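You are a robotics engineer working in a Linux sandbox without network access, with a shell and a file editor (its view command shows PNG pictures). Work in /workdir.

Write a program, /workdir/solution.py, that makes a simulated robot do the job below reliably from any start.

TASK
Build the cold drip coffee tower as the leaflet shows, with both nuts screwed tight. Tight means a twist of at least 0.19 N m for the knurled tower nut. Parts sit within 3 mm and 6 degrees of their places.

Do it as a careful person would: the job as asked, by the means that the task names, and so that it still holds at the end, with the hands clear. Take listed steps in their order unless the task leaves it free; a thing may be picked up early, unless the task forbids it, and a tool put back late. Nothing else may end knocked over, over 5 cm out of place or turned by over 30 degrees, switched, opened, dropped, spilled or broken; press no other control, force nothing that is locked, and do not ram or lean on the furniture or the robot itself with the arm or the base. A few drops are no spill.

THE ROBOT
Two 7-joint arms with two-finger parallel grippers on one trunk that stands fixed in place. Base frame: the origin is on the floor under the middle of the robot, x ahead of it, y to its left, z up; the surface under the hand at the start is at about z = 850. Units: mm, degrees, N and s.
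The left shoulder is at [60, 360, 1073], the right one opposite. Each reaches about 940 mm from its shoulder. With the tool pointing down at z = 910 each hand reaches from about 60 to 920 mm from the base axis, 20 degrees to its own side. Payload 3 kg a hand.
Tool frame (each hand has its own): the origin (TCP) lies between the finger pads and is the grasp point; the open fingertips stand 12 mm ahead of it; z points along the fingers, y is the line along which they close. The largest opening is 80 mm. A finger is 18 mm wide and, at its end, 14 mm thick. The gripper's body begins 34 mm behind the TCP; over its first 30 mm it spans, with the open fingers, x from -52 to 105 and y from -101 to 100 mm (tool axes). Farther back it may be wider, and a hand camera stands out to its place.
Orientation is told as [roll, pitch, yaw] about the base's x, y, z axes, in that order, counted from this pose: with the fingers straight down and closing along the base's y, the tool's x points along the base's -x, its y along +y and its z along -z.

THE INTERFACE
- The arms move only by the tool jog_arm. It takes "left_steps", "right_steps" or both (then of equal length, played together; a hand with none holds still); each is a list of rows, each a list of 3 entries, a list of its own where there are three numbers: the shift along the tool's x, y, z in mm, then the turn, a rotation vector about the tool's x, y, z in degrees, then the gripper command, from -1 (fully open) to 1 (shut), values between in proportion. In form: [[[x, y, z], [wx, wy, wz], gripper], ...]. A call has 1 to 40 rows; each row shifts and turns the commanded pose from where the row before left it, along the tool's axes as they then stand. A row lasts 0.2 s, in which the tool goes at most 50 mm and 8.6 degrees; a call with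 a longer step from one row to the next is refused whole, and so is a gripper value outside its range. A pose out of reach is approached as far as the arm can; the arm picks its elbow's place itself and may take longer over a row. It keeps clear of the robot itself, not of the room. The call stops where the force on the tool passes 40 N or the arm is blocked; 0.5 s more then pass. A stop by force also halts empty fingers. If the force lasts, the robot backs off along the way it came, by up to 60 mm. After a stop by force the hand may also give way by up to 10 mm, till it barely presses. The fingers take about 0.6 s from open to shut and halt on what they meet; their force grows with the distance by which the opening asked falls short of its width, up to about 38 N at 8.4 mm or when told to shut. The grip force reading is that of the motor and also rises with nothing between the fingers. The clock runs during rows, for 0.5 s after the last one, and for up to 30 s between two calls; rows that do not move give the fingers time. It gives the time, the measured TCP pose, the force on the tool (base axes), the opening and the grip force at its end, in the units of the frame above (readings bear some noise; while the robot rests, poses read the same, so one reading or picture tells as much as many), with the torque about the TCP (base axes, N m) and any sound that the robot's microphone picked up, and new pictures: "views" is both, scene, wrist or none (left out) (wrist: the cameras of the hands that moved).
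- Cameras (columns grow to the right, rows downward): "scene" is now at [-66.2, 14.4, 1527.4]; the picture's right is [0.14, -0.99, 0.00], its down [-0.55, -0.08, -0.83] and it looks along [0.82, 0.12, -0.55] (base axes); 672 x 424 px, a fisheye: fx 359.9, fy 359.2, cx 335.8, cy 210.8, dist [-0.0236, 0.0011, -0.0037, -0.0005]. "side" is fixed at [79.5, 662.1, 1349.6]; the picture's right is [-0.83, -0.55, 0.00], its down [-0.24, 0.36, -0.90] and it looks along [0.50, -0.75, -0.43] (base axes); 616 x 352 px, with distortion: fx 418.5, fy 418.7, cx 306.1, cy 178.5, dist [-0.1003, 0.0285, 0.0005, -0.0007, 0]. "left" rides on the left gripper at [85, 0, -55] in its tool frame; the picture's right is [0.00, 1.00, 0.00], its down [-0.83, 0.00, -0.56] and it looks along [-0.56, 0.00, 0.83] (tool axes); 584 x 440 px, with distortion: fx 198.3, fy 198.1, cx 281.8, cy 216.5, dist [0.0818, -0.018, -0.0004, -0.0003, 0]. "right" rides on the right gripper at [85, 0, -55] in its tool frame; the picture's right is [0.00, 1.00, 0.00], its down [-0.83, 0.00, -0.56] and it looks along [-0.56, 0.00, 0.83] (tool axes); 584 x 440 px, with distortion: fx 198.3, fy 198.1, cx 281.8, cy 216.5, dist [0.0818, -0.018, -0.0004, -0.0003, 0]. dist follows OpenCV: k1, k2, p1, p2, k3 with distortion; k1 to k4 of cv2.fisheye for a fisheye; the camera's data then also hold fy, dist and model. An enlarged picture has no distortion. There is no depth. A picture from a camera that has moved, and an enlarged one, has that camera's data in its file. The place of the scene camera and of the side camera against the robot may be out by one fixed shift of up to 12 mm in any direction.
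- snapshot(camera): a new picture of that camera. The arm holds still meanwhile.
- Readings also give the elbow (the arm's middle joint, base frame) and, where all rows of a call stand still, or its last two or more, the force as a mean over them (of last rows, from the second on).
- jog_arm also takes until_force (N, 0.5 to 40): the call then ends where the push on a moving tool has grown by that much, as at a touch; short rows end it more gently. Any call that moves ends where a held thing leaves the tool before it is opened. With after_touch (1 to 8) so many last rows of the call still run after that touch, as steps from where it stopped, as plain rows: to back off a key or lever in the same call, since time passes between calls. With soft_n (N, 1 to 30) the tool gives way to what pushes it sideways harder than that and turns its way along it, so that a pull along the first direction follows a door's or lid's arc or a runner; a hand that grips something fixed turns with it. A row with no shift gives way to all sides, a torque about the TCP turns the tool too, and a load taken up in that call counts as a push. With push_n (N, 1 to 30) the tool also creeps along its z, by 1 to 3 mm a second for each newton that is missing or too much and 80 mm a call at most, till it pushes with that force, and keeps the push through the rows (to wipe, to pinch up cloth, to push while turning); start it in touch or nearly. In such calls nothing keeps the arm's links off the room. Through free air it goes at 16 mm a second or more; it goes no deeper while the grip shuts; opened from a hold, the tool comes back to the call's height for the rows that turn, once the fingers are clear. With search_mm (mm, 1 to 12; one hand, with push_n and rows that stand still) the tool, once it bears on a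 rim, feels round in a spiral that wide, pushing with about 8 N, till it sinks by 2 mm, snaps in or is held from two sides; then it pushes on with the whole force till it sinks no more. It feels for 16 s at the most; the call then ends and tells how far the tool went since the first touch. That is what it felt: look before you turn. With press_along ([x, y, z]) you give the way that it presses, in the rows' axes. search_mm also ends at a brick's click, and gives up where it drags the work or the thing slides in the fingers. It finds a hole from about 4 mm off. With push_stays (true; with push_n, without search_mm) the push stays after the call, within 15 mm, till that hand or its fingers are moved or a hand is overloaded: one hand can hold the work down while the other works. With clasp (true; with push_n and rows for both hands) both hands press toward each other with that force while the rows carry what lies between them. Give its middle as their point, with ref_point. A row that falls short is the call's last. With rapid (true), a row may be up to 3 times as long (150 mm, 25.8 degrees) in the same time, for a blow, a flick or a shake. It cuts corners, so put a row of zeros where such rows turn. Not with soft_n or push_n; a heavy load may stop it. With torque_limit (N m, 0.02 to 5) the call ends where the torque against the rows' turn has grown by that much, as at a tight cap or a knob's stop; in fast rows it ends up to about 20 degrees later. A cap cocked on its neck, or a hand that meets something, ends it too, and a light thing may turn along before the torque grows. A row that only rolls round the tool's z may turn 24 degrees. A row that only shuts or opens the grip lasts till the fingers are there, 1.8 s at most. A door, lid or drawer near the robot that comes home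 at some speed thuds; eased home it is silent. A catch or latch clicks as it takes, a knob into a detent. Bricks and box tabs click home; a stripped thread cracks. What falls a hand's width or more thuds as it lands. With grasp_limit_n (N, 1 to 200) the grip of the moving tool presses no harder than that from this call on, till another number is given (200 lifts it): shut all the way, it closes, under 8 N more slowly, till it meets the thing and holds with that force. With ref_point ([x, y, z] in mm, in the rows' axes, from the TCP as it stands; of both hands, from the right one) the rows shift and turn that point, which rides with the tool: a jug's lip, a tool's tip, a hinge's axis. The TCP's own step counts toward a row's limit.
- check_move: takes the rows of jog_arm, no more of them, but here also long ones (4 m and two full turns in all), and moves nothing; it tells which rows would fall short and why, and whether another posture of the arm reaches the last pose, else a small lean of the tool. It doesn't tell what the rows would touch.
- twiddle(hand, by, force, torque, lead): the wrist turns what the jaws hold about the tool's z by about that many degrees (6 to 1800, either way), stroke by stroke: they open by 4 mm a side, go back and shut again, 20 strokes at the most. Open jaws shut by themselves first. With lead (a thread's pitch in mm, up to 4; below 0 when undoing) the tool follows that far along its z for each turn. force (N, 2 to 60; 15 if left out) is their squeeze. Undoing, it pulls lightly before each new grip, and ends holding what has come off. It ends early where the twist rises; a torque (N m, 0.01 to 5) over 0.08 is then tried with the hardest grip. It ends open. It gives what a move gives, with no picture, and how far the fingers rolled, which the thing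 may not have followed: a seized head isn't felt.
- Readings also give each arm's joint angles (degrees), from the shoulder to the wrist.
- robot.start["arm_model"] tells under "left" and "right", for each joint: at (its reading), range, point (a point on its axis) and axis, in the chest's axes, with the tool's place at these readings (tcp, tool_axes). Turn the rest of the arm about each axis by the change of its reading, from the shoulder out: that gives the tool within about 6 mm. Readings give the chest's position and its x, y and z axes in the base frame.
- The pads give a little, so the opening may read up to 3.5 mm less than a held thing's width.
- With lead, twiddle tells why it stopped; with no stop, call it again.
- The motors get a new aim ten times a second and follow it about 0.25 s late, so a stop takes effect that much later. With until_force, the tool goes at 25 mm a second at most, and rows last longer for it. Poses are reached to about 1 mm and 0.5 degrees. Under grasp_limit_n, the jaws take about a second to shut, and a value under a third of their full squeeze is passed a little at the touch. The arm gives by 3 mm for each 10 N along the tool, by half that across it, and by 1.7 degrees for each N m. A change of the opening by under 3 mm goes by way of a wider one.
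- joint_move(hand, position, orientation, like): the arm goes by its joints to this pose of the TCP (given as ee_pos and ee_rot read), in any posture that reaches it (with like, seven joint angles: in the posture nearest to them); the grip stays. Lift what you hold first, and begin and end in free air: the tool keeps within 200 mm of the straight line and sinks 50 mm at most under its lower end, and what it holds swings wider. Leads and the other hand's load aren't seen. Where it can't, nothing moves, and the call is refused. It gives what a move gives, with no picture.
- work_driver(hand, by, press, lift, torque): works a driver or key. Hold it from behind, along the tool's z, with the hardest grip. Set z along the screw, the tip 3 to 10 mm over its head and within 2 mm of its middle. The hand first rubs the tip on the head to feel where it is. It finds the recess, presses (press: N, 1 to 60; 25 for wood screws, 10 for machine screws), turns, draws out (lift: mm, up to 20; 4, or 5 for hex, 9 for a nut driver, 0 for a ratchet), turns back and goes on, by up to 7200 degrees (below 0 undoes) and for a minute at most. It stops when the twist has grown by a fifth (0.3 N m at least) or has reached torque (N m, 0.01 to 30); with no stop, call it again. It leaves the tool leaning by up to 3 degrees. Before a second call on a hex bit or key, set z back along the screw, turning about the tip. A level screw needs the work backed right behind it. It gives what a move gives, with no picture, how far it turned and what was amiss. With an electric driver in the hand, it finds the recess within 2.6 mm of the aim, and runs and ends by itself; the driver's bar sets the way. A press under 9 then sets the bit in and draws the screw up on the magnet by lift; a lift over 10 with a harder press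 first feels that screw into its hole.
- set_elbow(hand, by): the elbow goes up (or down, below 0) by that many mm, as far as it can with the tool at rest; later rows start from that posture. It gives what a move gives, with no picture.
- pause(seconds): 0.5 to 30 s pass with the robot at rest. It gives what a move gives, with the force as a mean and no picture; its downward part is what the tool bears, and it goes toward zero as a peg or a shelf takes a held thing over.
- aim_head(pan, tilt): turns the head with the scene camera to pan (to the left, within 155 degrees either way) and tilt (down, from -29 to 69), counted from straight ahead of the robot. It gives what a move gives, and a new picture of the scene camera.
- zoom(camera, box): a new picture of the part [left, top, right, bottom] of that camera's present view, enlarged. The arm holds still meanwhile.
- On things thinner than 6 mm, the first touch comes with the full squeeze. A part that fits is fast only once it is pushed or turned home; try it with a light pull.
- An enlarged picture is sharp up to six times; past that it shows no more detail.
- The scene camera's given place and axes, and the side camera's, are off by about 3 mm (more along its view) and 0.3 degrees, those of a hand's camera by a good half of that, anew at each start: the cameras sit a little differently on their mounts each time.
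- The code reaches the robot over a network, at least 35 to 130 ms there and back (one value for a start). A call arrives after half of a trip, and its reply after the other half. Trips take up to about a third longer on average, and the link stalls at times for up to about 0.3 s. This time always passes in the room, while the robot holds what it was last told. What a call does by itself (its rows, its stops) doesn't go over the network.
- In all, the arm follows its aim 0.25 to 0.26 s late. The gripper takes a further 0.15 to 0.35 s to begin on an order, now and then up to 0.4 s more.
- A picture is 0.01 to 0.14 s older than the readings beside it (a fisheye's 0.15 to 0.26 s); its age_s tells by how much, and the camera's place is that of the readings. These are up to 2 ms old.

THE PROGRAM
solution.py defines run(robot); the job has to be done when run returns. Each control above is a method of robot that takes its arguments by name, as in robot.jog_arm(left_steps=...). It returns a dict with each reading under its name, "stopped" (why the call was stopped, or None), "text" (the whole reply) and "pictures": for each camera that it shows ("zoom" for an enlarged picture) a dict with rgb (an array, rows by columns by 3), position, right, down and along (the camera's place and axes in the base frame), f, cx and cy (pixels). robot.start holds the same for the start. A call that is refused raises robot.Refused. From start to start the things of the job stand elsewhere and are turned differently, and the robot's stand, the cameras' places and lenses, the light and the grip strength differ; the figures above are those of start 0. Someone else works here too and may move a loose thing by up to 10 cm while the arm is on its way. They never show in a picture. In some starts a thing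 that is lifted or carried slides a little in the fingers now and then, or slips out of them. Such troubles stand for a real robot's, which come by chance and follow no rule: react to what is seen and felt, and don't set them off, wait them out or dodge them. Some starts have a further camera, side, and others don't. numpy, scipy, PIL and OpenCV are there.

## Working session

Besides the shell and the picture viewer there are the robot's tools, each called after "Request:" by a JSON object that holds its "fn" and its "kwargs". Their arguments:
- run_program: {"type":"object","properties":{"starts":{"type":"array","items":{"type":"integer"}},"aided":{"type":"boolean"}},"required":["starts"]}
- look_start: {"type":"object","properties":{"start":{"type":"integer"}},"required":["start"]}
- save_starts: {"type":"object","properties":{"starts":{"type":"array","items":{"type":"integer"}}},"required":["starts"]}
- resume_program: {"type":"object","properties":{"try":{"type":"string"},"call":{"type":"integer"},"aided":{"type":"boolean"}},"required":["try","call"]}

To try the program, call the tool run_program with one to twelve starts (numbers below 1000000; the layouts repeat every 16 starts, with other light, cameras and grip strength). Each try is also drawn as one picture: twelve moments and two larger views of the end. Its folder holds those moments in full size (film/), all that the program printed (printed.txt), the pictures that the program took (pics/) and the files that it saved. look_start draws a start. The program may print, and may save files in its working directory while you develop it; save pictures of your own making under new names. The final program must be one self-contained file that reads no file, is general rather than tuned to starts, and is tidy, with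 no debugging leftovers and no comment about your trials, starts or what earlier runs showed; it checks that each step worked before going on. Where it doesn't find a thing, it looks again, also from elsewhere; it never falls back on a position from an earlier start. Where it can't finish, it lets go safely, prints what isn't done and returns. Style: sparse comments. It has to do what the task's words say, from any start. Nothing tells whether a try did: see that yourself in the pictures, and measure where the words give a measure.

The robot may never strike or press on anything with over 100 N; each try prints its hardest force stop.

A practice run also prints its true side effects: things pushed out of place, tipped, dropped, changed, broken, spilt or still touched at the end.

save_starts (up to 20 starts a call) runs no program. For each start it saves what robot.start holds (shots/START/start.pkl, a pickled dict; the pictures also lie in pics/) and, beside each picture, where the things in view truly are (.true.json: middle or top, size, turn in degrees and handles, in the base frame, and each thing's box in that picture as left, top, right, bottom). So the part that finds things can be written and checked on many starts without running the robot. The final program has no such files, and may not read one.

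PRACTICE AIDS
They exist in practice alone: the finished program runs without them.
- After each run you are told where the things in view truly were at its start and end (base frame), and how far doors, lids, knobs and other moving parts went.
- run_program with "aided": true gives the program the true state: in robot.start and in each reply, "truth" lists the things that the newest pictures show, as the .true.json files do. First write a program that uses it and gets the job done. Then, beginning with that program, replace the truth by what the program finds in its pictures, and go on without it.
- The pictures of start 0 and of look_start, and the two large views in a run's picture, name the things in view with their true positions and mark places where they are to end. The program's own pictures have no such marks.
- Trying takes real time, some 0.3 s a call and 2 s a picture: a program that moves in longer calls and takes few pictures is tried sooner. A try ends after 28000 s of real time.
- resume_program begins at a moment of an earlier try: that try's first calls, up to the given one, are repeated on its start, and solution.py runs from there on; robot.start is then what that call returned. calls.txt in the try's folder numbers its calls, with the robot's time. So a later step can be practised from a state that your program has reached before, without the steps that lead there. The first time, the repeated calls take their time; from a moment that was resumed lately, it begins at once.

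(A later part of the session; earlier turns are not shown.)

```bash
cd /workdir; wc -l src/*; cat src/70_job.py
```

```text
   113 src/10_geometry.py
   128 src/20_chain.py
   208 src/30_shapes.py
   254 src/40_vision.py
   268 src/45_find.py
   148 src/50_arm.py
   365 src/60_plan.py
   641 src/70_job.py
  2125 total
# ---------------------------------------------------------------- the job

@dataclass(eq=False)
class Step:
    name: str
    support: str
    place: tuple  # in the support's frame
    depth: float
    falls: tuple = (0,)


THREAD, PITCH = 7.5, 1.25  # how far a nut runs down its rod, in all and in one turn
SEATED = 0.14  # N m that a nut stands only on its seat
TWISTS = (0.28,) * 4 + (0.25, 0.25, 0.22, 0.22, 0.2, 0.2)  # N m asked of it; a weak grip slips at the first ones
SPIRAL = np.sqrt(np.arange(1, 13))[:, None] * circle(21)[np.arange(12) * 8 % 21]
STEPS = (Step('carafe', 'base', (0, 0, DECK), 8),
         Step('funnel', 'carafe', (0, 0, 65), 7),
         *(Step('column', 'base', (x, 0, DECK), ROD_TOP - DECK, (0, 15, 35)) for x in (ROD_X, -ROD_X)),
         Step('dark shelf', 'base', (0, 0, DECK + 100), ROD_TOP - DECK - 100),
         Step('grounds glass', 'dark shelf', (0, 0, 0), 10),
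         Step('filter', 'grounds glass', (0, 0, 14), 58, (21, 25, 29)),  # the fingers don't fit into the glass
         Step('spreader', 'grounds glass', (0, 0, 66), 6),
         *(Step('column', 'base', (x, 0, DECK + 110), ROD_TOP - DECK - 110, (0, 10)) for x in (ROD_X, -ROD_X)),
         Step('pale shelf', 'base', (0, 0, DECK + 210), ROD_TOP - DECK - 210),
         *(Step('nut', 'base', (x, 0, DECK + 220 + THREAD), 6.5) for x in (ROD_X, -ROD_X)),
         Step('valve', 'pale shelf', (0, 0, -14.5), 24.5),
         Step('bung', 'valve', (0, 0, 34.5), 13.5),
         Step('tank', 'bung', (0, 0, 0), 13.5),
         Step('lid', 'tank', (0, 0, 85), 7))


def differs(A, B, shape, distance, angle):
    return norm(apply(A - B, shape.middle)) > distance or norm(rotvec(inv(A) @ B)) > angle


class Job:
    def __init__(self, robot):
        self.robot, readings = robot, dict(robot.start)
        self.arms = [Arm(robot, readings, side) for side in ('left', 'right')]
        self.parts, self.built, self.terrain, self.base = [], {}, None, None
        self.detours, self.tried, self.venture = 0, [], None

    def planner(self, parked=False, daring=0, without=()):
        return Planner(self.arms, [p for p in self.parts if p not in without], self.terrain, self.tried, parked, daring)

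    def arm_near(self, point):
        return self.arms[int(point[1] < 0)]

    @property
    def carrier(self):
        return next((arm for arm in self.arms if arm.load), None)

    @property
    def loose(self):
        return [p for p in self.parts if p.seat is None and p.kind.grips]

    @property
    def needed(self):
        return [KINDS[step.name] for step in STEPS if step not in self.built]

    @property
    def tower(self):
        return Shape(*(s for p in self.parts if p.seat is not None for s in p.kind.shape.placed(p.seat)))

    def set_tower(self, T):
        for part in self.parts:
            if part.seat is not None:
                part.pose = T @ part.seat

    def screens(self, part):
        return [(p.kind.shape, p.pose) for p in self.parts if p is not part and norm((p.middle - part.middle)[:2]) < 200]

    def park(self, arm):
        if np.abs(arm.joints - arm.home_joints).max() > 10:
            self.planner().travel(arm, arm.home, arm.home_joints)

    def take_over(self, arm):
        self.park(self.arms[arm is self.arms[0]])

    # ------------------------------------------------------------ looking round

    def survey(self, arm, attempt):
        """Top views of this arm's side of the counter, from other places at each attempt."""
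        self.take_over(arm)
        views, offset = [], 45 * circle(5)[2 * attempt % 5] * (attempt > 0)
        for x, y, z, pitch in ((440, 400, 1250, 0), (440, 80, 1250, 0), (640, 230, 1215, 4)):
            planner, y = self.planner(), (y + offset[1]) * arm.outward
            goals = np.array([shift(x + offset[0] - back, y, z + back / 2) @ turn(pitch * Y) @ DOWN for back in (0, 60, 140)])
            index, q = arm.chain.postures(goals, (0,))
            for i in np.flatnonzero(planner.clearance(arm, q) > 30)[:1]:
                planner.travel(arm, goals[index[i]], q[i])
                tiles = [view for near, far in ((260, 600), (590, 1100)) for side in range(-560, 560, 280)
                         if abs(side + 140 - y) < 400
                         for view in arm.look(corners((near, side - 5, COUNTER), (far, side + 285, COUNTER)))]
                views.append(top_view(tiles, COUNTER))
        return views

    def calibrate(self, arm, earlier):
        """Finds how the camera sits on the hand, from pictures of the base taken from several sides."""
        self.take_over(arm)
        planner, views = self.planner(), []
        for goal, joints in planner.vantages(arm, self.base.pose[:3, 3], 430, 6, 1):
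            try:
                planner.travel(arm, goal, joints)
            except Blocked:
                continue
            views += arm.look(apply(self.base.pose, corners((-100, -65, 0), (100, 65, 60))))
            if len(views) in (1, 5):
                views += arm.look(apply(self.base.pose, corners((-75, -20, 150), (75, 20, ROD_TOP + 10))))
        if len(views) < 4:
            raise Trouble('the base cannot be seen from enough sides')
        twist, spread = np.zeros(12), np.array([2, 2, 2, 0.2, 0.2, 0.2, 4, 4, 3, 0.05, 0.05, 2])
        for reach in (3, 2.5, 2, 1.2, 0.7, 0.4, 0.25, 0.2, 0.2):
            mount, T = nudged(arm.mount, arm.mount, twist[:6]), nudged(self.base.pose, self.base.pose, twist[6:])
            for view in views:
                view.camera = view.tool @ mount
            lines = outlines(BASE, T, views, 4)
            twist += pull(lines, [np.dstack([-o.flow(o.view.camera), o.flow(T)]) for o in lines], reach, spread, twist)
        if edge_match(BASE, T, views) < 0.45:
            raise Trouble('the base is not where it was first seen')
        for view in earlier:
            view.camera = view.tool @ mount @ inv(view.tool @ arm.mount) @ view.camera
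        arm.mount, self.base.pose = mount, T
        return views

    def prepare(self, attempt):
        for arm in self.arms:
            arm.rise(max(1, 1240 - arm.tool[2, 3]))
        surveys = [self.survey(arm, attempt) for arm in self.arms]
        for arm, views in zip(self.arms, surveys):
            arm.cast = counter_cast(views)
            for view in views:
                view.cast = arm.cast
        views = sum(surveys, [])
        found = candidates(KINDS['base'], views, ground_grid(*WORK_AREA, COUNTER), 4)
        if not found:
            raise Trouble('the base is not in sight')
        self.base = Part(KINDS['base'], max(found, key=lambda fit: fit[0])[1], np.eye(4))
        self.parts = [self.base]
        close = sum((self.calibrate(arm, earlier) for arm, earlier in zip(self.arms[::-1], surveys[::-1])), [])
        self.base.pose = max(self.base.pose, self.base.pose @ turn(180 * Z), key=lambda T: name_plate_shows(T, views + close))
        ground = ground_grid(*WORK_AREA, self.base.pose[2, 3])
        self.parts += identify([KINDS['holder'], *self.needed], views, [ground], self.parts, [(BASE, self.base.pose)])
        self.terrain = Terrain(views, ground, self.parts)
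        self.check_fallen(self.loose)

    def look_round(self, arm, point, distance, count, *patches):
        """Pictures of each patch of spots, from several sides."""
        self.take_over(arm)
        planner, views = self.planner(), []
        for goal, joints in planner.vantages(arm, point, distance, count, 0.3):
            with suppress(Blocked):
                planner.travel(arm, goal, joints)
                views += [view for spots in patches for view in arm.look(spots)]
        return views

    def search_near(self, arm, part):
        """Looks for a part around where it was; it is forgotten if it isn't there."""
        point = np.r_[part.middle[:2], self.terrain.level]
        self.parts = [p for p in self.parts if p is not part]
        if part.middle[2] < point[2]:
            self.search_sink()
        elif views := self.look_round(arm, point, 340, 3, point + corners((-150, -150, 0), (150, 150, 40))):
            ground = ground_grid(point - 190, point + 190, point[2])
            self.parts += identify([part.kind], views, [ground], self.parts, self.screens(part))

    def search_sink(self):
        point = self.terrain.sink - BOWL_DEPTH * Z
        patches = [point + 85 * spot + corners((-105, -105, 0), (105, 105, 30)) for spot in (X + Y, X - Y, Y - X, -X - Y, 0)]
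        if views := self.look_round(self.arm_near(point), point, 450, 3, *patches):
            missing = list((Counter(self.needed) - Counter(p.kind for p in self.loose)).elements())
            self.parts += identify(missing, views, [ground_grid(point - 190, point + 190, point[2])], self.parts, least=0.36)

    def search_tower(self, arm, step):
        """Looks for a missing part on its seat and on the rest of the tower."""
        part = Part(KINDS[step.name], self.seats(step)[0].pose)
        self.parts.append(part)
        foot, top = self.base.pose[:3, 3], max(ROD_TOP, part.skin[:, 2].max() - self.terrain.level)
        spots = apply(self.base.pose, corners((-100, -70, 0), (100, 70, top)))
        views = self.look_round(arm, foot + 0.6 * top * Z, 0.4 * top + 190, 4, spots)
        if self.refit_tower(arm, views) and self.inspect(arm, step, part, views):
            return self.accept(step, part)
        self.parts.remove(part)
        floors = [ground_grid(foot - 130, foot + 130, foot[2] + height) for height in np.arange(DECK, top, 16)]
        self.parts += [p for p in identify([part.kind], views, floors, self.parts, self.screens(part))
                       if (np.abs(apply(inv(self.base.pose), p.middle)[:2]) < (95, 60)).all()]

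    def find_tower(self, arm):
        """Looks for the tower around where it was."""
        was, tower, point = self.base.pose, self.tower, self.base.pose[:3, 3]
        views = self.look_round(arm, point, tower.height + 240, 3, point + corners((-190, -190, 0), (190, 190, 150)))
        ground = ground_grid(point - 240, point + 240, point[2])
        rots = [turn(spin * Z) @ pose(rot=was[:3, :3]) for spin in range(-90, 90, 6)]
        seen = sightings(BASE, rots, tone_map(views, ['black', 'walnut', 'beech'], ground + DECK * Z), ground, 3)
        guesses = [was] + [T for poses in seen for T in poses[:3]]
        guesses = [seek(tower, T, views, (12, 12, 0.3, FIXED, FIXED, 7), blurs=(7, 5, 3), tries=1200)[0] for T in guesses]
        score, T = settle(tower, [was] + guesses, views, (3, 3, 0.5, 0.08, 0.08, 2))
        if score < 0.15:
            raise Trouble('the tower is not in sight')
        self.set_tower(T)

    def count(self, kind):
        return sum(p.kind is kind for p in self.loose)

    def search_all(self, attempt):
        views = sum((self.survey(arm, attempt + 1) for arm in self.arms), [])
        earlier, fixed = self.loose, [p for p in self.parts if p not in self.loose]
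        self.parts = fixed + identify(self.needed, views, [self.terrain.ground], fixed, [(self.tower, self.base.pose)])
        for part in earlier:  # the tower may hide it now
            if self.count(part.kind) < self.needed.count(part.kind) and possible(part, self.parts, 0):
                self.parts.append(part)
        self.check_fallen([p for p in self.loose if p not in earlier])

    def find(self, kind, attempt):
        """Gives whether a loose part of that kind is known, after a search if need be."""
        if self.count(kind) < (self.needed.count(kind) if attempt < 2 else 1) and not self.carrier:
            self.search_all(attempt)
        if not self.count(kind):
            self.search_sink()
        return self.count(kind) > 0

    def check_fallen(self, parts):
        """Takes a closer look at what seems, from afar, to lie on its side or its head."""
        for part in parts:
            if 60 < lean(part.pose) < (120 if part.kind.reversible else 181):
                self.search_near(self.arm_near(part.middle), part)

    # ------------------------------------------------------------ taking a part

    def seats(self, step):
        support = next(p for p in self.parts if p.seat is not None and p.kind.name == step.support)
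        T = pose(apply(support.pose, step.place), self.base.pose[:3, :3])
        return [Target(T, step.depth, fall, support, cost=(fall - step.falls[0]) / 5) for fall in step.falls]

    def rests(self, part, shunned=()):
        """Places to put a part down, to take it again in a better way or with the other hand."""
        shape = part.kind.shape
        tilts = {53: 0, 66: 4, 131: 25} if shape is VALVE else {0: 0, 90: 25} if shape.height > 45 else {0: 0, 30: 5}
        if shape in (FUNNEL, SPREADER, LID):
            tilts[45] = 8

        def stretch(points):
            far = np.max([norm((points - arm.chain.points[1])[..., :2]) for arm in self.arms], 0)
            near = sum(np.maximum(300 - norm(points - other.middle), 0) for other in shunned)
            return (np.maximum(np.abs(far - 650) - 60, 0) / 35) ** 2 + near / 8

        spots = self.terrain.free_spots(min(shape.radius, 35), [p for p in self.parts if p is not part], stretch, 4)
        return [Target(pose(spot), tilt=side, cost=cost + more + 24 + 15 * self.detours)
                for spot, more in spots for tilt, cost in tilts.items() for side in {tilt, -tilt}]

    def targets(self, step, part):
        if part.kind.name == step.name:
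            return [*self.seats(step), *self.rests(part), Target(None, tilt=0, cost=55 + 10 * self.detours)]
        return self.rests(part, [p for p in self.loose if p.kind.name == step.name])

    def observe(self, arm, part, views):
        """Adds a close picture of the part to the views and fits it anew. Gives whether it is still there."""
        def odds(fit):
            off_floor = np.abs(apply(fit[1], shape.skin)[:, 2].min() - floors).min()
            support = np.concatenate([[0]] + [line.support(0.1) for line in outlines(shape, fit[1], views, 2, screens)])
            return support.sum() / np.sqrt(len(support)) * (1 + 0.03 * (fit[1][2, 2] - np.clip(off_floor, 1.5, 6)))

        kind, shape = part.kind, part.kind.shape
        views += arm.look_at(part.middle, shape.size + 12)
        guesses, floors, screens = [part.pose], self.terrain.floors(part), self.screens(part)
        if lean(part.pose) > 3:
            guesses += [about(part.middle, turn(10 * part.pose[:3, :3] @ axis)) @ part.pose for axis in circle(4)]
        fits = [fit_loose(kind, guesses, views, floors, screens, 2)]
        if 180 in kind.leans and (lean(part.pose) > 60 or self.tried and len(views) > 1):
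            fits.append(fit_loose(kind, [fits[0][1] @ shape.flip], views, floors, screens, 2))
        score, T = max(fits, key=odds)
        if edge_match(shape, T, views[-1:], screens) / kind.usual + min(score, 0.55) < 1.1:
< truncated lines 283-356 >
... (1.5, 1.5, 0.3, 0.05, 0.05, 1), None, screens, (2, 1.2, 0.7, 0.4, 0.2))
        if found := edge_match(tower, T, views, screens, 0.5, 0.01) > 0.36:
            self.set_tower(T)
        return found

    def refit_hold(self, arm, views):
        """Measures how the part sits between the pads, where it can only slide and swivel."""
        kind, frame, T = arm.load.kind, arm.tool @ shift(z=3), arm.tool @ arm.hold
        spin = 1 if kind.period else 0.15
        kept = polish(kind.shape, T, views, (0.5, 0.15, 0.5, 0.3, 0.7, spin), frame, (), (0.8, 0.4, 0.2, 0.1))
        spread = (4, 0.2, 4, 0.4, 7, 2 * spin)
        slid = polish(kind.shape, seek(kind.shape, T, views, spread, frame, tries=1500)[0], views, spread, frame, (),
                      (0.8, 0.4, 0.2, 0.1))
        guesses = [(1, kept), (0.83, slid)]
        if self.tried and 180 in kind.leans:  # after a fall it may have been taken by the wrong end
            guesses.append((0.7, polish(kind.shape, kept @ kind.shape.flip, views, (1, 0.2, 1, 0.4, 2, spin), frame)))
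        arm.hold = inv(arm.tool) @ max(guesses, key=lambda g: g[0] * edge_match(kind.shape, g[1], views, slack=0.15))[1]

    def hand_over(self, arm, step):
        """Passes the part to the other hand, which takes it from its top."""
        part, other = arm.load, self.arms[arm is self.arms[0]]
        self.refit_hold(arm, arm.look_at(apply(arm.tool @ arm.hold, part.kind.shape.middle), part.kind.shape.size + 12))
        self.detours += 1
        tool, joints, grip = self.planner(parked=True).meeting(arm, other, self.targets(step, part))
        self.planner().travel(arm, tool, joints)
        part.pose = arm.tool @ arm.hold
        self.planner().travel(other, part.pose @ grip.grasp @ shift(z=-STAND_OFF), grip.joints)
        try:
            other.grip(grip.opening)
            other.glide(part.pose @ grip.grasp)
            if other.take(grip):
                self.release(arm, 10)
        finally:
            idle = other if arm.load else arm
            idle.glide(idle.aim @ shift(z=-STAND_OFF))
            self.park(idle)

    def carry(self, step):
        """Brings the part over its seat, or else over a free spot. Gives the arm, that target and the tool's pose at it."""
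        part, shape = self.carrier.load, self.carrier.load.kind.shape
        for _ in range(5):
            arm, planner, stood = self.carrier, self.planner(daring=5), self.base.pose
            held, found = arm.hold, planner.best_release(arm, arm.width + 1, self.targets(step, part))
            if not found:
                raise Trouble(f'there is no way to put the {part.kind.name} down')
            target, tool, joints = found
            if target.pose is None:
                self.hand_over(arm, step)
                continue
            self.venture = arm, tool
            planner.travel(arm, shift(z=planner.entry(target)) @ tool, joints)
            self.refit_hold(arm, arm.look_at(apply(arm.tool @ arm.hold, shape.middle), shape.size + 12))
            if target.tilt is None and not self.refit_tower(arm, arm.look(self.base.skin)):
                self.find_tower(arm)
                if differs(stood, self.base.pose, BASE, 3, 3):
                    continue
                planner.travel(arm, shift(z=planner.entry(target)) @ tool, joints)
            if not differs(held, arm.hold, shape, 2.5, 4):
                return arm, target, tool
        raise Trouble(f'the {part.kind.name} does not stay put in the fingers')

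    def seated_tool(self, arm, target):
        """The tool pose nearest to the present one that seats the held part."""
        now = arm.tool @ arm.hold
        rot = align(now[:3, 2], target.pose[:3, 2]) @ now
        if period := arm.load.kind.period:
            miss = wrap(heading(target.pose[:3, 0]) - heading(rot[:3, 0]), period)
            rot = turn(miss * (abs(miss) < 12) * target.pose[:3, 2]) @ rot
        return pose(target.pose[:3, 3], rot[:3, :3]) @ inv(arm.hold)

    def line_up(self, arm, step):
        """Measures the held part against the tower from just above. Gives the tool's pose with the part seated."""
        shape = arm.load.kind.shape
        for _ in range(3):
            hover = shift(z=step.depth + 9) @ self.seated_tool(arm, self.seats(step)[0])
            if arm.tool[2, 3] > hover[2, 3] + 12:
                arm.reach(shift(z=arm.tool[2, 3] - hover[2, 3]) @ hover)
                if arm.move((hover, 40), until_force=5):
                    raise Trouble(f'something is in the way of the {step.name}')
            else:
                arm.reach(hover)
            mouth = self.seats(step)[0].pose[:3, 3] + step.depth * Z
            views = arm.look(self.base.skin) + arm.look_at(mouth + 8 * Z, shape.radius + 14)
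            self.refit_hold(arm, views + (arm.look(apply(arm.tool @ arm.hold, shape.skin)) if shape.height > 40 else []))
            if lean(arm.tool @ arm.hold) > 20:
                raise Trouble(f'the {step.name} has turned in the fingers')
            self.refit_tower(arm, views)
            goal = self.seated_tool(arm, self.seats(step)[0])
            if norm((goal - hover)[:2, 3]) < 2.5:
                break
        return goal

    def insert(self, arm, step, fall):
        """Lowers the held part onto its seat. If it meets the rim it is rubbed round on it, or else dabbed."""
        depth, bottom = step.depth, fall - 1.5 * (step.name == 'nut')
        for attempt in range(4):
            goal = centre = self.line_up(arm, step)
            arm.call('pause', arm.aim, seconds=0.5)
            free = arm.support
            entered = arm.lower(goal, depth + np.array([2, -0.5, -2, -4]), free)
            heights = arm.tool[2, 3] - goal[2, 3] + np.array([2.5] * (attempt % 2) + [-1.1, -2.5])
            for offset in (0.45 + 0.2 * (attempt // 2)) * SPIRAL:
                if entered:
                    break
                goal = pose(offset) @ centre
                entered = arm.lower(goal, heights, free)
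            if entered:
                stride = 16 if step.name == 'column' else 6
                arm.lower(goal, [*np.arange(depth - 9, bottom + 3, -stride), bottom + 2, bottom], free + 2)
            left = arm.tool[2, 3] - goal[2, 3]
            if left < fall + np.clip(depth / 18 + attempt, 2.5, depth - 2.5):
                return
            arm.glide(shift(z=max(1, depth + 6 - left)) @ arm.aim)
        raise Trouble(f'the {step.name} does not go onto its seat')

    def release(self, arm, room):
        arm.load.pose, arm.load = arm.tool @ arm.hold, None
        arm.grip(arm.width + room)

    def inspect(self, arm, step, part, views):
        """Whether the part sits where it belongs. If it is seen to sit otherwise, that pose is kept."""
        shape, seat, screens = part.kind.shape, self.seats(step)[0].pose, self.screens(part)
        body = VALVE_BODY if shape is VALVE else shape
        seated = polish(body, seat, views, (0.7, 0.7, 0.3, 0.1, 0.1, FIXED), None, screens, (1, 0.6, 0.3, 0.2))
        loose = settle(body, [seated, shift(z=4) @ seated], views, (1.5, 1.5, 2, 4, 4, FIXED), screens)[1]
        fit, rival = (edge_match(body, T, views, screens) / part.kind.usual for T in (seated, loose))
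        if rival > max(1.2 * fit, 0.7) and differs(seated, loose, body, 2.5, 5):
            part.pose = loose
            return False
        if fit < 0.6:
            return False
        if shape is VALVE:
            spun, clarity = find_knob(seated, views, screens)
            if clarity > 0.1:
                part.pose = spun
            return clarity > 0.1 and not differs(seat, spun, shape, 3, 3.5)
        part.pose = seated
        return True

    def put_down(self, arm, tool):
        above = arm.aim
        arm.move((shift(z=8) @ tool, 40), (shift(z=-5) @ tool, 1), until_force=3)
        self.release(arm, 20)
        arm.rise(above[2, 3] - arm.tool[2, 3])
        self.detours += 1

    def fit_in(self, step):
        """One go at a step."""
        if not self.carrier:
            if not self.pick(grip := self.choose_grip(step)):
                return
            grip.arm.rise(self.planner().lift(grip.part))
        part, (arm, target, tool) = self.carrier.load, self.carry(step)
        if target.tilt is not None:
            return self.put_down(arm, tool)
        above = arm.tool[2, 3]
        try:
            self.insert(arm, step, target.fall)
            self.release(arm, 10)
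            arm.rise(35)
            if step.name == 'nut':  # it is checked by feel as it is screwed down
                return self.accept(step, part)
            views = arm.look(self.base.skin) + arm.look_at(part.middle, part.kind.shape.size + 15)
        finally:
            arm.rise(max(15, above - arm.tool[2, 3]))
        self.refit_tower(arm, views)
        if self.tried or self.detours or not self.inspect(arm, step, part, views[-1:]):
            spots = part.middle + (part.kind.shape.size + 10) * corners(-np.ones(3), np.ones(3))
            views = self.look_round(arm, part.middle, self.planner().top - part.middle[2] + 170, 3, spots)
            if not self.inspect(arm, step, part, views):
                return
        self.accept(step, part)

    def accept(self, step, part):
        part.seat, self.built[step] = inv(self.base.pose) @ part.pose, part

    # ------------------------------------------------------------ screwing a nut down

    def stroke(self, grip, twist, sweep=STROKE):
        """Turns the nut a little with the hardest grip. Gives whether it stood that twist."""
        first, last = (grip.part.pose @ turn(side * sweep / 2 * Z) @ grip.grasp for side in (1, -1))
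        grip.arm.move((first, 10))
        grip.arm.reach(first)
        grip.arm.grip(0)
        stopped = grip.arm.move((last, 10), torque_limit=twist - min(0, grip.arm.twist + 0.02))
        grip.arm.grip(40)
        return 'torque' in str(stopped)

    def run_down(self, grip, left):
        """Turns the nut on, of which so many turns are left. Gives by how many, and the reason if it was stopped."""
        arm = grip.arm
        if lean(grip.grasp) < 179:
            return STROKE / 360, self.stroke(grip, 0.22)
        turns = left - 1.5 if left > 2 else max(left, 0) + 1.5  # the seat is only felt in a call that begins loose
        reply = arm.call('twiddle', hand=arm.side, by=360 * turns, force=15, torque=TWISTS[0], lead=PITCH)
        arm.swing(pose(arm.tool[:3, 3], (grip.part.pose @ grip.grasp)[:3, :3]), grip.joints)
        return max(abs(reply['fingers rolled']) / 360, 0.5), reply['stopped']

    def screw(self, step):
        """Runs the nut down its rod until the twist says that it is tight."""
        nut = self.built[step]
        turns = first = max(0, step.place[2] - nut.seat[2, 3]) / PITCH
        nut.pose = shift(z=-PITCH * turns) @ self.seats(step)[0].pose
        grip = self.planner(parked=True).turning_grip(nut)
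        arm, twists, seated = grip.arm, list(TWISTS), False
        self.take_over(arm)
        self.venture = arm, nut.pose @ grip.grasp
        self.planner().travel(arm, shift(z=32) @ nut.pose @ grip.grasp, grip.joints)
        arm.grip(40)
        try:
            while twists and turns < 3 * THREAD / PITCH:
                nut.seat = shift(z=-min(THREAD, PITCH * turns)) @ pose(step.place)
                self.set_tower(self.base.pose)
                self.refit_tower(arm, arm.look(self.base.skin))
                arm.glide(pose(apply(nut.pose, grip.grasp[:3, 3]), arm.aim[:3, :3]))
                if turns == first and not arm.feels(grip.width):
                    arm.lost, nut.seat = self.built.pop(step), None
                    raise Trouble('the nut is not on its rod')
                if not seated and turns >= THREAD / PITCH:
                    seated = self.stroke(grip, SEATED)
                sweep = STROKE - 15 * (len(twists) % 4)  # so that the pads meet the knurl differently each time
                if seated and self.stroke(grip, twists.pop(0), sweep):
                    return
                if not seated:
                    more, seated = self.run_down(grip, THREAD / PITCH - turns)
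                    turns += more
                    if 'rose to the torque' in str(seated):
                        return
            raise Trouble('the nut does not come tight')
        finally:
            arm.grip(40)
            arm.rise(45)

    # ------------------------------------------------------------ the whole

    def recover(self, step):
        """Looks for a part that has slipped out of the fingers."""
        for arm in self.arms:
            if part := arm.lost:
                arm.lost, count = None, len(self.parts)
                by_tower = norm((part.middle - self.base.middle)[:2]) < 170 and part.kind.name == step.name
                arm.grip(min(part.kind.grips[0][0], 30))
                if by_tower:
                    arm.rise(max(15, self.planner().top + 60 - arm.tool[2, 3]))
                    self.parts.remove(part)
                    self.search_tower(arm, step)
                if not by_tower or len(self.parts) < count:
                    self.search_near(arm, part)

    def work_on(self, step):
        self.detours, self.tried, in_vain = 0, [], 0
        for attempt in range(16):
            self.venture = None
            try:
                self.recover(step)
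                if step not in self.built:
                    if self.find(KINDS[step.name], attempt):
                        self.fit_in(step)
                    elif (in_vain := in_vain + 1) == 5:
                        break
                if step in self.built:
                    return self.screw(step) if step.name == 'nut' else None
            except Trouble as trouble:
                print(f'{trouble}; trying again')
                self.tried += [self.venture] if self.venture else []
        raise Trouble(f'the {step.name} could not be built in')

    def build(self):
        for attempt in range(4):
            try:
                self.prepare(attempt)
                break
            except Trouble as trouble:
                print(f'{trouble}; looking again')
        else:
            raise Trouble('the base could not be found')
        for step in STEPS[len(self.built):]:
            self.work_on(step)

    def let_go(self):
        for arm in self.arms:
            with suppress(Trouble):
                if arm.load and (found := (planner := self.planner()).best_release(arm, arm.width + 1, self.rests(arm.load))):
                    target, tool, joints = found
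                    planner.travel(arm, shift(z=planner.entry(target)) @ tool, joints)
                    self.put_down(arm, tool)
                self.park(arm)


def run(robot):
    job = Job(robot)
    try:
        job.build()
    except (Trouble, robot.Refused) as trouble:
        print(f'Stopped: {trouble}. Not built in:', ', '.join(step.name for step in STEPS if step not in job.built))
    job.let_go()
```

```bash
cd /workdir; cat src/60_plan.py
```

```text
# ---------------------------------------------------------------- choosing grips and ways

SPINS = np.array([turn(angle * Z) for angle in range(0, 360, 15)])
STAND_OFF = 80
STROKE = 100  # how far a slanted hand turns a nut at a time
TRUNK = np.array([(-70, 0, z, 140) for z in range(700, 1700, 100)], float)


def crowding(gap, least, ample):
    """A cost that is small for an ample gap and endless below the least one."""
    return np.where(gap < least, np.inf, (ample / np.maximum(gap, least)) ** 2)


def within(balls, point, radius):
    return balls[norm(balls[:, :2] - point[:2]) < radius + balls[:, 3]]


def slant_cost(tools):
    slant = 180 - lean(tools)
    return np.where(slant > 86, np.inf, (slant / 40) ** 2)


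@dataclass(eq=False)
class Target:
    """Where a part may be let go: on the tower; with a tilt, on a free spot; without a pose, into the other hand."""
    pose: np.ndarray
    depth: float = 0  # how far it slides in
    fall: float = 0  # how far above its seat it is let go
    support: Part = None
    tilt: float = None
    cost: float = 0

    def tools(self, shape, grasp):
        if self.pose is None:
            return SPINS @ DOWN
        if self.tilt is None:
            return shift(z=self.fall) @ self.pose @ SPINS @ grasp
        return self.pose @ SPINS @ resting(shape, turn(self.tilt * grasp[:3, 1]), np.zeros(3)) @ grasp

    def spin_costs(self, kind):
        if self.tilt is not None or not kind.period:
            return np.zeros(len(SPINS))
        return np.where(np.arange(0, 360, 15) % kind.period, 7 if kind.shape is VALVE else np.inf, 0)


@dataclass
class Grip:
    arm: Arm
    part: Part
    grasp: np.ndarray  # the tool's pose in the part's frame
    width: float
    opening: float
    joints: np.ndarray  # the posture at the stand-off
    way: np.ndarray = None  # with a way, the part is not lifted but drawn along under the fingertips


class Planner:
    """Judges poses and ways against the scene as it is known now."""

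    def __init__(self, arms, parts, terrain, tried, parked, daring):
        self.arms, self.parts, self.terrain, self.parked = arms, parts, terrain, parked
        self.tried = tried  # arms and tool poses that came to nothing
        self.daring = daring  # how much is given up of the allowance round the arm and the backdrop
        self.level = terrain.level if terrain else COUNTER
        self.top = max([self.level + ROD_TOP] + [p.skin[:, 2].max() for p in parts if p.seat is not None])
        self.balls, self.bulk = cache(self.balls), cache(self.bulk)

    def balls(self, *without):
        return as_balls(np.vstack([np.empty((0, 3))] + [p.skin for p in self.parts if p not in without]))

    def bulk(self, arm, without):
        """Coarse balls for all that the arm has to keep away from."""
        other = next(a for a in self.arms if a is not arm)
        tool, joints = (other.home, other.home_joints) if self.parked else (other.tool, other.joints)
        links = [as_balls(np.linspace(a[0], b[0], 6), radius + 20) for a, b, radius in other.chain.links(joints[None])]
        return np.vstack([as_balls(thinned(self.balls(without)[:, :3], 14), 4), TRUNK, *links,
                          as_balls(apply(tool, [(10, 0, -85)]), 145), *([self.terrain.backdrop] if self.terrain else [])])

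    def opening(self, width):
        return min(80, width + 15 - self.daring / 2.5)

    def stand_off(self, part, tools):
        """Where the hand halts on its way to these poses at the part; never down in the sink."""
        return shift(z=self.level - self.terrain.floor(part.middle)) @ tools @ shift(z=-STAND_OFF)

    def lift(self, part):
        """How far the part is lifted straight up."""
        on_tower = any(p.seat is not None and norm(p.skin[:, :2] - part.middle[:2]).min() < 15 for p in self.parts)
        return max(50, (self.top + 25 if on_tower else self.level + 125) - part.skin[:, 2].min())

    def hand_cost(self, tools, opening, ways, close, others):
        """The cost of the hand's clearance at each tool pose, and on the ways that start there."""
        boxes, cost, spot = hand_boxes(opening), slant_cost(tools), tools[:, :3, 3].mean(0)
        extremes = np.vstack([corners(*box) for box in boxes])
        heights = tools[:, 2, :3] @ extremes.T + tools[:, 2, 3:] - self.terrain.floor(spot)
        cost += crowding(heights.min(1), 1.2, 1.2) + crowding(heights[:, 48:].min(1), 6, 14)
        others = np.vstack([others, self.terrain.bowl]) if spot[2] < self.level else others
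        relief = np.vstack([within(self.terrain.relief, spot, 70), within(self.terrain.relief, spot, 170)[::7]])
        for balls, least, ample in ((close, 0.7, 0.7), (relief, 1, 3), (within(others, spot, 330), 2.5, 8),
                                    (within(self.terrain.backdrop, spot, 400) - (0, 0, 0, self.daring), 6, 18)):
            todo = np.isfinite(cost)
            cost[todo] += crowding(np.min([hand_gap(T[todo], boxes, balls) for T in (tools, *ways)], 0), least, ample)
        todo = np.isfinite(cost)
        cost[todo] += 0.5 * np.maximum(0, 18 - hand_gap(tools[todo], boxes, within(self.terrain.clutter, spot, 330)))
        return cost

    def posture_cost(self, arm, part, cost, tools, ways):
        """Adds the cost of the best posture for each tool pose; gives also its joints at the first way's end."""
        total, joints = np.full(len(tools), np.inf), np.zeros((len(tools), 7))
        if not np.isfinite(cost).any():
            return total, joints
        index, first = arm.chain.postures(tools[np.isfinite(cost)])
        index = np.flatnonzero(np.isfinite(cost))[index]
        cost = cost + (np.minimum(0, tools[:, 1, 3] * arm.outward + 100) / 130) ** 2
        for tried in (T for other, T in self.tried if other is arm):
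            miss = inv(tried) @ tools
            away = norm(miss[:, :3, 3])
            cost += 3 * (away < 120) + 15 * np.exp(-(norm(rotvec(miss)) / 50) ** 2) * (away < 35)
        cost, q = cost[index], first
        for goals in (tools, *ways[::-1]):
            if not len(index):
                return total, joints
            q, reached = arm.chain.solve(first, goals[index])
            cost = cost + np.where(reached, 0, np.inf) + crowding(arm.chain.slack(q), 8, 12)
            cost += crowding(arm.chain.arm_gap(q, self.bulk(arm, part), self.level + 20) + self.daring, 8, 18)
            good = np.isfinite(cost)
            index, first, q, cost = index[good], first[good], q[good], cost[good]
        cost += np.abs(q - arm.joints).sum(1) / 400 + (q[:, 2] / 70) ** 2
        order = np.argsort(-cost)
        total[index[order]], joints[index[order]] = cost[order], q[order]
        return total, joints

    def pick_costs(self, arms, part, grasps, width):
        tools = part.pose @ grasps
        ways = [tools @ shift(z=-back) for back in (15, 40, STAND_OFF)] + [shift(z=50) @ tools]
        cost = self.hand_cost(tools, self.opening(width), ways, as_balls(part.skin), self.balls(part))
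        todo = np.isfinite(cost)
        cost[todo] += crowding(hand_gap(tools[todo], hand_boxes(width + 3), as_balls(part.skin)), 0.9, 0)
        if part.kind.period == 180:
            cost += crowding(np.abs(grasps[:, 1, 1]), 0.75, 0)
        ways = [self.stand_off(part, tools), shift(z=self.lift(part)) @ tools]
        return [self.posture_cost(arm, part, cost, tools, ways) for arm in arms]

    def entry(self, target):
        """How far above the target a part arrives."""
        return self.top + 28 - target.pose[2, 3] - target.fall if target.tilt is None else 120

    def place_costs(self, arms, part, grasp, width, target):
        if target.pose is None:
            cost = min([np.inf] + [cost for cost, *_ in self.second_grasps(part, grasp, width)])
            return [(np.full(len(SPINS), target.cost + cost), SPINS)] * len(arms)
        tools = target.tools(part.kind.shape, grasp)
        close = [target.support] if target.support and target.support.kind.shape is not BASE else []
        cost = self.hand_cost(tools, width + 9, [shift(z=40) @ tools],
                              as_balls(close[0].skin if close else np.empty((0, 3))), self.balls(part, *close))
        if target.tilt is not None:
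            others, skin = cKDTree(self.balls(part)[:, :2]), thinned(part.kind.shape.skin, 6)
            for i, T in enumerate(tools @ inv(grasp)):
                cost[i] += crowding(others.query(apply(T, skin)[:, :2])[0].min() * self.terrain.even(apply(T, skin)), 6, 12)
        else:  # the camera should see the part from its side, and below the fingers
            sight = np.degrees(np.arccos(unit(apply(grasp, CAMERA_MOUNT[:3, 3]))[2]))
            cost += (max(0, 35 - sight) / 12) ** 2 + 70 * (part.kind.shape.height - grasp[2, 3] > 65)
        cost += target.cost
        return [self.posture_cost(arm, part, cost, tools, [shift(z=self.entry(target)) @ tools]) for arm in arms]

    def best_grip(self, parts, targets, offsets):
        """The cheapest way to take one of the parts such that it can be let go at one of the targets."""
        kind, choices = parts[0].kind, []
        for part, (rank, (width, height)), pitch in itertools.product(parts, enumerate(kind.grips), range(-165, 181, 15)):
            spin, rot = heading(part.pose[2, :3]) * (lean(part.pose) > 8), turn((pitch + offsets[1]) * Y)
            lying = 70 < lean(part.pose) < 120  # then the pads keep to its upper side, clear of the floor
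            side = lying * np.sign(rot[0, 2]) * max(4, 9 * np.abs(rot[0, :3]).sum() + 1.8 - width / 2)
            grasp = turn((spin + offsets[0]) * Z) @ shift(side, 0, height) @ rot @ DOWN @ shift(z=-3)
            pick = cache(lambda p=part, g=grasp, w=width: self.pick_costs(self.arms, p, SPINS @ g, w))
            least = 0.5 * rank + slant_cost(part.pose @ SPINS @ grasp).min()
            choices += [(least + t.cost + slant_cost(t.tools(kind.shape, grasp))[0], rank, part, grasp, width, pick, t)
                        for t in targets if np.isfinite(least)]
        best, grip, index = np.inf, None, np.arange(len(SPINS))
        for least, rank, part, grasp, width, pick, target in sorted(choices, key=lambda choice: choice[0]):
            if least + 2.5 >= best:
                break
            able = [(arm, *found) for arm, found in zip(self.arms, pick()) if np.isfinite(found[0]).any()]
            places = self.place_costs([arm for arm, *_ in able], part, grasp, width, target) if able else []
            for (arm, cost, joints), (onward, _) in zip(able, places):
                cost = cost + 0.5 * rank + (onward + target.spin_costs(kind)[index - index[:, None]]).min(1)
                if cost.min() < best:
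                    best, i = cost.min(), cost.argmin()
                    grip = Grip(arm, part, SPINS[i] @ grasp, width, self.opening(width), joints[i])
        return best, grip

    def ways_out(self, part):
        """Short ways on which the part can slide without meeting anything, those that gain most room first."""
        terrain, skin, gains = self.terrain, thinned(part.skin, 3), {}
        steps = terrain.relief[terrain.relief[:, 2] > max(skin[:, 2].min() + 3, self.level)]
        balls = within(np.vstack([self.balls(part), steps, terrain.clutter, terrain.backdrop]), part.middle, 400)
        balls = np.vstack([balls, terrain.bowl]) if part.middle[2] < self.level else balls
        around, ways = cKDTree(balls[:, :3]), 45 * circle(16)
        for i, way in enumerate(ways):
            distance, nearest = around.query(skin + np.linspace(0, way, 8)[:, None])
            gaps, (start, end) = (distance - balls[nearest, 3]).min(1), part.middle + np.outer((0, 1), way)
            brinks = [min(30, point[0] - terrain.front, abs(terrain.from_sink(point))) for point in (start, end)]
            if gaps[1:].min() > min(gaps[0] - 0.5, 4) and brinks[1] >= brinks[0]:
                gains[i] = min(gaps[-1], 40) + min(norm(end - self.parts[0].pose[:3, 3]), 220) / 2 - max(end[0], 700)
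        return ways[sorted(gains, key=gains.get, reverse=True)]

    def best_drag(self, part):
        """The cheapest way to set the fingertips on the part and draw it into the open."""
        shape, axis, opening = part.kind.shape, part.pose[:3, 2], part.kind.grips[0][0] / 2
        crest = part.skin[part.skin[:, 2] > part.skin[:, 2].max() - 2]
        spots = [crest.mean(0)]
        if 60 < lean(part.pose) < 120:
            spots += [spots[0] + along * np.ptp(crest @ axis) * axis for along in (-0.35, 0.35)]
        elif lean(part.pose) < 10:  # its rim may be in reach where its middle is not
            rim = shape.skin[norm(shape.skin[:, :2]) > shape.radius - 5, 2].max()
            spots += [apply(part.pose, rim * Z) + (shape.radius - 4) * unit((arm.chain.points[0] - part.middle) * (1, 1, 0))
                      for arm in self.arms]
        tools = np.vstack([pose(spot + 3 * Z) @ SPINS @ turn(spin * Z) @ turn(pitch * Y) @ DOWN @ shift(9 * np.sign(pitch), 0, -12)
                           for spot in spots for spin in (0, 7.5) for pitch in range(-60, 61, 12)])
        tools = tools[hand_gap(shift(z=2) @ tools, hand_boxes(opening), as_balls(part.skin)) > 1]
        for way in self.ways_out(part)[:4]:
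            ways = [self.stand_off(part, tools), pose(way - 6 * Z) @ tools, pose(way + 50 * Z) @ tools]
            cost = self.hand_cost(shift(z=-4) @ tools, opening, ways, as_balls(np.empty((0, 3))), self.balls(part))
            cost += 8 * np.abs(tools[:, :3, 1] @ axis) + norm(tools[:, :2, 3] - part.middle[:2]) / shape.size
            found = [(arm, *self.posture_cost(arm, part, cost, tools, ways)) for arm in self.arms]
            arm, cost, joints = min(found, key=lambda option: option[1].min())
            if cost[i := cost.argmin()] < np.inf:
                return Grip(arm, part, inv(part.pose) @ tools[i], 0, opening, joints[i], way)

    def best_release(self, arm, width, targets):
        """For the part in the hand: the best target, the tool's pose there and the posture above it."""
        best, grasp = (np.inf,), inv(arm.hold)
        for target in targets:
            if target.cost > best[0]:
                continue
            cost, joints = self.place_costs([arm], arm.load, grasp, width, target)[0]
            cost += target.spin_costs(arm.load.kind)
            if cost.min() < best[0]:
                best = cost.min(), target, target.tools(arm.load.kind.shape, grasp)[cost.argmin()], joints[cost.argmin()]
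        return best[1:]

    def second_grasps(self, part, grasp, width):
        """Ways for the other hand to take a part that is held like this: cost, grasp and width."""
        lattice = np.mgrid[:1:15j, :1:15j, :1:15j].reshape(3, -1).T
        hand = as_balls(apply(grasp, thinned(np.vstack([a + lattice * (b - a) for a, b in hand_boxes(width + 6)]), 4)))
        for (rank, (span, height)), pitch in itertools.product(enumerate(part.kind.grips[:3]), (0, 25, -25)):
            tools, boxes = SPINS @ shift(z=height) @ turn(pitch * Y) @ DOWN @ shift(z=-3), hand_boxes(span + 6)
            cost = 0.5 * rank + crowding(hand_gap(tools, boxes, as_balls(part.kind.shape.skin)), 1, 1)
            for back in (0, 20, 45):
                todo = np.isfinite(cost)
                cost[todo] += crowding(hand_gap(tools[todo] @ shift(z=-back), boxes, hand), 4, 8)
            if cost.min() < np.inf:
                yield cost.min(), tools[cost.argmin()], span

    def meeting(self, arm, other, targets):
        """Where the arm holds its part out, in which posture, and how the other one takes it."""
        part, options = arm.load, []
        for cost, grasp, width in self.second_grasps(part, inv(arm.hold), arm.width):
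            cost += min(self.place_costs([other], part, grasp, width, t)[0][0].min() for t in targets if t.pose is not None)
            facing = align(Z - (arm.hold @ grasp)[:3, 2], -arm.outward * Y)
            tools = np.array([shift(x, 0, self.top + 150) @ turn(yaw * Z) @ turn(roll * Y) @ facing for x, yaw, roll
                              in itertools.product((470, 550), (-20, 0, 20), range(15, 360, 30))])
            takes, cost = tools @ arm.hold @ grasp, np.full(len(tools), cost)
            cost, joints = self.posture_cost(arm, part, cost, tools, [tools, tools @ shift(z=-STAND_OFF)])
            cost, ready = self.posture_cost(other, part, cost, takes, [takes @ shift(z=-STAND_OFF)])
            if cost[i := cost.argmin()] < np.inf:
                options.append((cost[i], tools[i], joints[i], Grip(other, part, grasp, width, width + 10, ready[i])))
        if not options:
            raise Trouble(f'the {part.kind.name} cannot be passed to the other hand')
        return min(options, key=lambda option: option[0])[1:]

    def turning_grip(self, nut):
        """A grip on the nut with room to turn it; a slanted one only if no upright hand gets there."""
        for pitch in (0, 20, -20, 35, -35):
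            grasps = SPINS @ shift(z=17) @ turn(pitch * Y) @ DOWN
            tools, grips = nut.pose @ grasps, []
            ways = [shift(z=32) @ tools] + [nut.pose @ turn(a * STROKE * Z) @ grasps for a in (-0.5, -0.25, 0.25, 0.5)]
            room = self.hand_cost(tools, 40, ways, as_balls(nut.skin), self.balls(nut))
            for arm in self.arms:
                cost, joints = self.posture_cost(arm, nut, room, tools, ways)
                grips.append((cost.min(), Grip(arm, nut, grasps[cost.argmin()], 2 * NUT.radius, 40, joints[cost.argmin()])))
            cost, grip = min(grips, key=lambda option: option[0])
            if cost < np.inf:
                return grip
        raise Trouble('the nut is out of reach for turning')

    def gaps(self, arm, q):
        """For each posture, the gaps round the hand with its load, round the arm, and to the counter."""
        balls, tools = self.bulk(arm, arm.load), arm.chain.forward(q)[0]
        gap = hand_gap(tools, hand_boxes(arm.width), balls)
        points = corners((-50, -100, -50), (110, 100, -34)) if not arm.load else apply(
            arm.hold, thinned(arm.load.kind.shape.skin, 12))
        points = np.vstack([points, 12 * Z]) @ tools[:, :3, :3].transpose(0, 2, 1) + tools[:, None, :3, 3]
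        if arm.load:
            distance, nearest = cKDTree(balls[:, :3]).query(points)
            gap = np.minimum(gap, (distance - balls[nearest, 3]).min(1))
        return np.column_stack([gap, arm.chain.arm_gap(q, balls, self.level + 20), points[..., 2].min(1) - self.level - 30])

    def clearance(self, arm, q):
        return self.gaps(arm, q).min(1)

    def route(self, arm, goal):
        """Postures to pass through on the way to the goal posture."""
        def shortfall(a, b):
            q = np.linspace(a, b, 3 + int(np.abs(a - b).max() / 3))
            tools = arm.chain.forward(q)[0]
            away = norm(tools[:, None, :3, 3] - ends[:, :3, 3])
            wanted = np.minimum(35, (gaps - 2 + 0.12 * away[..., None]).min(1))
            lack = (wanted - self.gaps(arm, q)) * 35 / np.maximum(wanted, 15)
            low = np.minimum(self.level + 230, (ends[:, 2, 3] - 10 + 0.3 * (away - 60)).min(1)) - tools[:, 2, 3]
            far = tools[:, 0, 3] - max(680, ends[:, 0, 3].max() + 30)
            return max(0, lack.max(), low.max() / 4, far.max() / 4)

        direct = np.linspace(arm.joints, goal, 5)
        poses, nodes = arm.chain.forward(direct)[0], [arm.joints, goal, arm.home_joints]
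        ends, gaps = poses[::4], self.gaps(arm, direct[::4])
        for up, back in ((60, 0), (150, 0), (150, 90), (200, 180)):
            lifted = poses.copy()
            lifted[:, :2, 3] += back * unit(arm.chain.points[0, :2] - poses[:, :2, 3])
            lifted[:, 2, 3] = np.maximum(poses[:, 2, 3] + 30, self.top + up)
            q, reached = arm.chain.solve(direct, lifted, 25)
            q = np.vstack([q[reached & (arm.chain.slack(q) > 5)], arm.chain.postures(lifted[::2], (0, 45))[1]])
            nodes += list(q[self.clearance(arm, q) > 15]) if len(q) else []
        nodes, lacks = np.array(nodes), {}
        cost = np.abs(nodes[:, None] - nodes).max(2) + 30
        while True:
            onward, path = dijkstra(cost, indices=1, return_predecessors=True)[1], [0]
            while path[-1] != 1:
                path.append(onward[path[-1]])
            legs = list(itertools.pairwise(path))
            if all(leg in lacks for leg in legs):
                break
            for a, b in set(legs) - set(lacks):
                lacks[a, b] = lacks[b, a] = shortfall(nodes[a], nodes[b])
                cost[a, b] = cost[b, a] = cost[a, b] + 40 * lacks[a, b] + 5 * lacks[a, b] ** 2
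        if max(lacks[leg] for leg in legs) > 15:
            raise Blocked(f'there is no free way for the {arm.side} arm')
        return nodes[path]

    def travel(self, arm, goal, joints):
        stops = np.vstack([np.linspace(a, b, 2 + int(np.abs(b - a)[:6].max() / 60))[1:]
                           for a, b in itertools.pairwise(self.route(arm, joints))])
        for q, T in zip(stops, [*arm.chain.forward(stops)[0][:-1], goal]):
            arm.swing(T, q)

    def vantages(self, arm, point, distance, count, spread):
        """Free poses and postures from which the camera sees the point, as different as the spread asks."""
        tools = []
        for yaw, bearing, height in itertools.product(range(0, 360, 40), range(90, 271, 45), (55, 75)):
            out = apply(turn(bearing * Z) @ turn(-height * Y), X)
            rot = turn(yaw * Z) @ DOWN
            rot = align(apply(rot, unit((-0.35, 0, 1))), -out) @ rot
            tools.append(pose(point + distance * out / out[2] ** 0.7) @ rot @ pose(-arm.mount[:3, 3]))
        index, q = arm.chain.postures(np.array(tools), (0, 45))
        tools = np.array(tools)[index]
        good = (lean(tools) > 130) & (tools[:, 0, 3] < 800)
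        good[good] = self.clearance(arm, q[good]) > 35 if good.any() else False
        tools, q, chosen = tools[good], q[good], []
        looks = np.hstack([2 * unit((tools @ arm.mount)[:, :3, 3] - point), spread * tools[:, :3, 0]])
        for _ in range(min(count, len(q))):
            novelty = norm(looks[:, None] - looks[chosen]).min(1, initial=9)
            chosen.append(np.argmax(novelty - np.abs(q - arm.joints)[:, :6].max(1) / 150
                                    - np.abs(q - arm.joints)[:, 6] / 600))
        return [(tools[i], q[i]) for i in sorted(chosen, key=lambda i: q[i, 6])]
```

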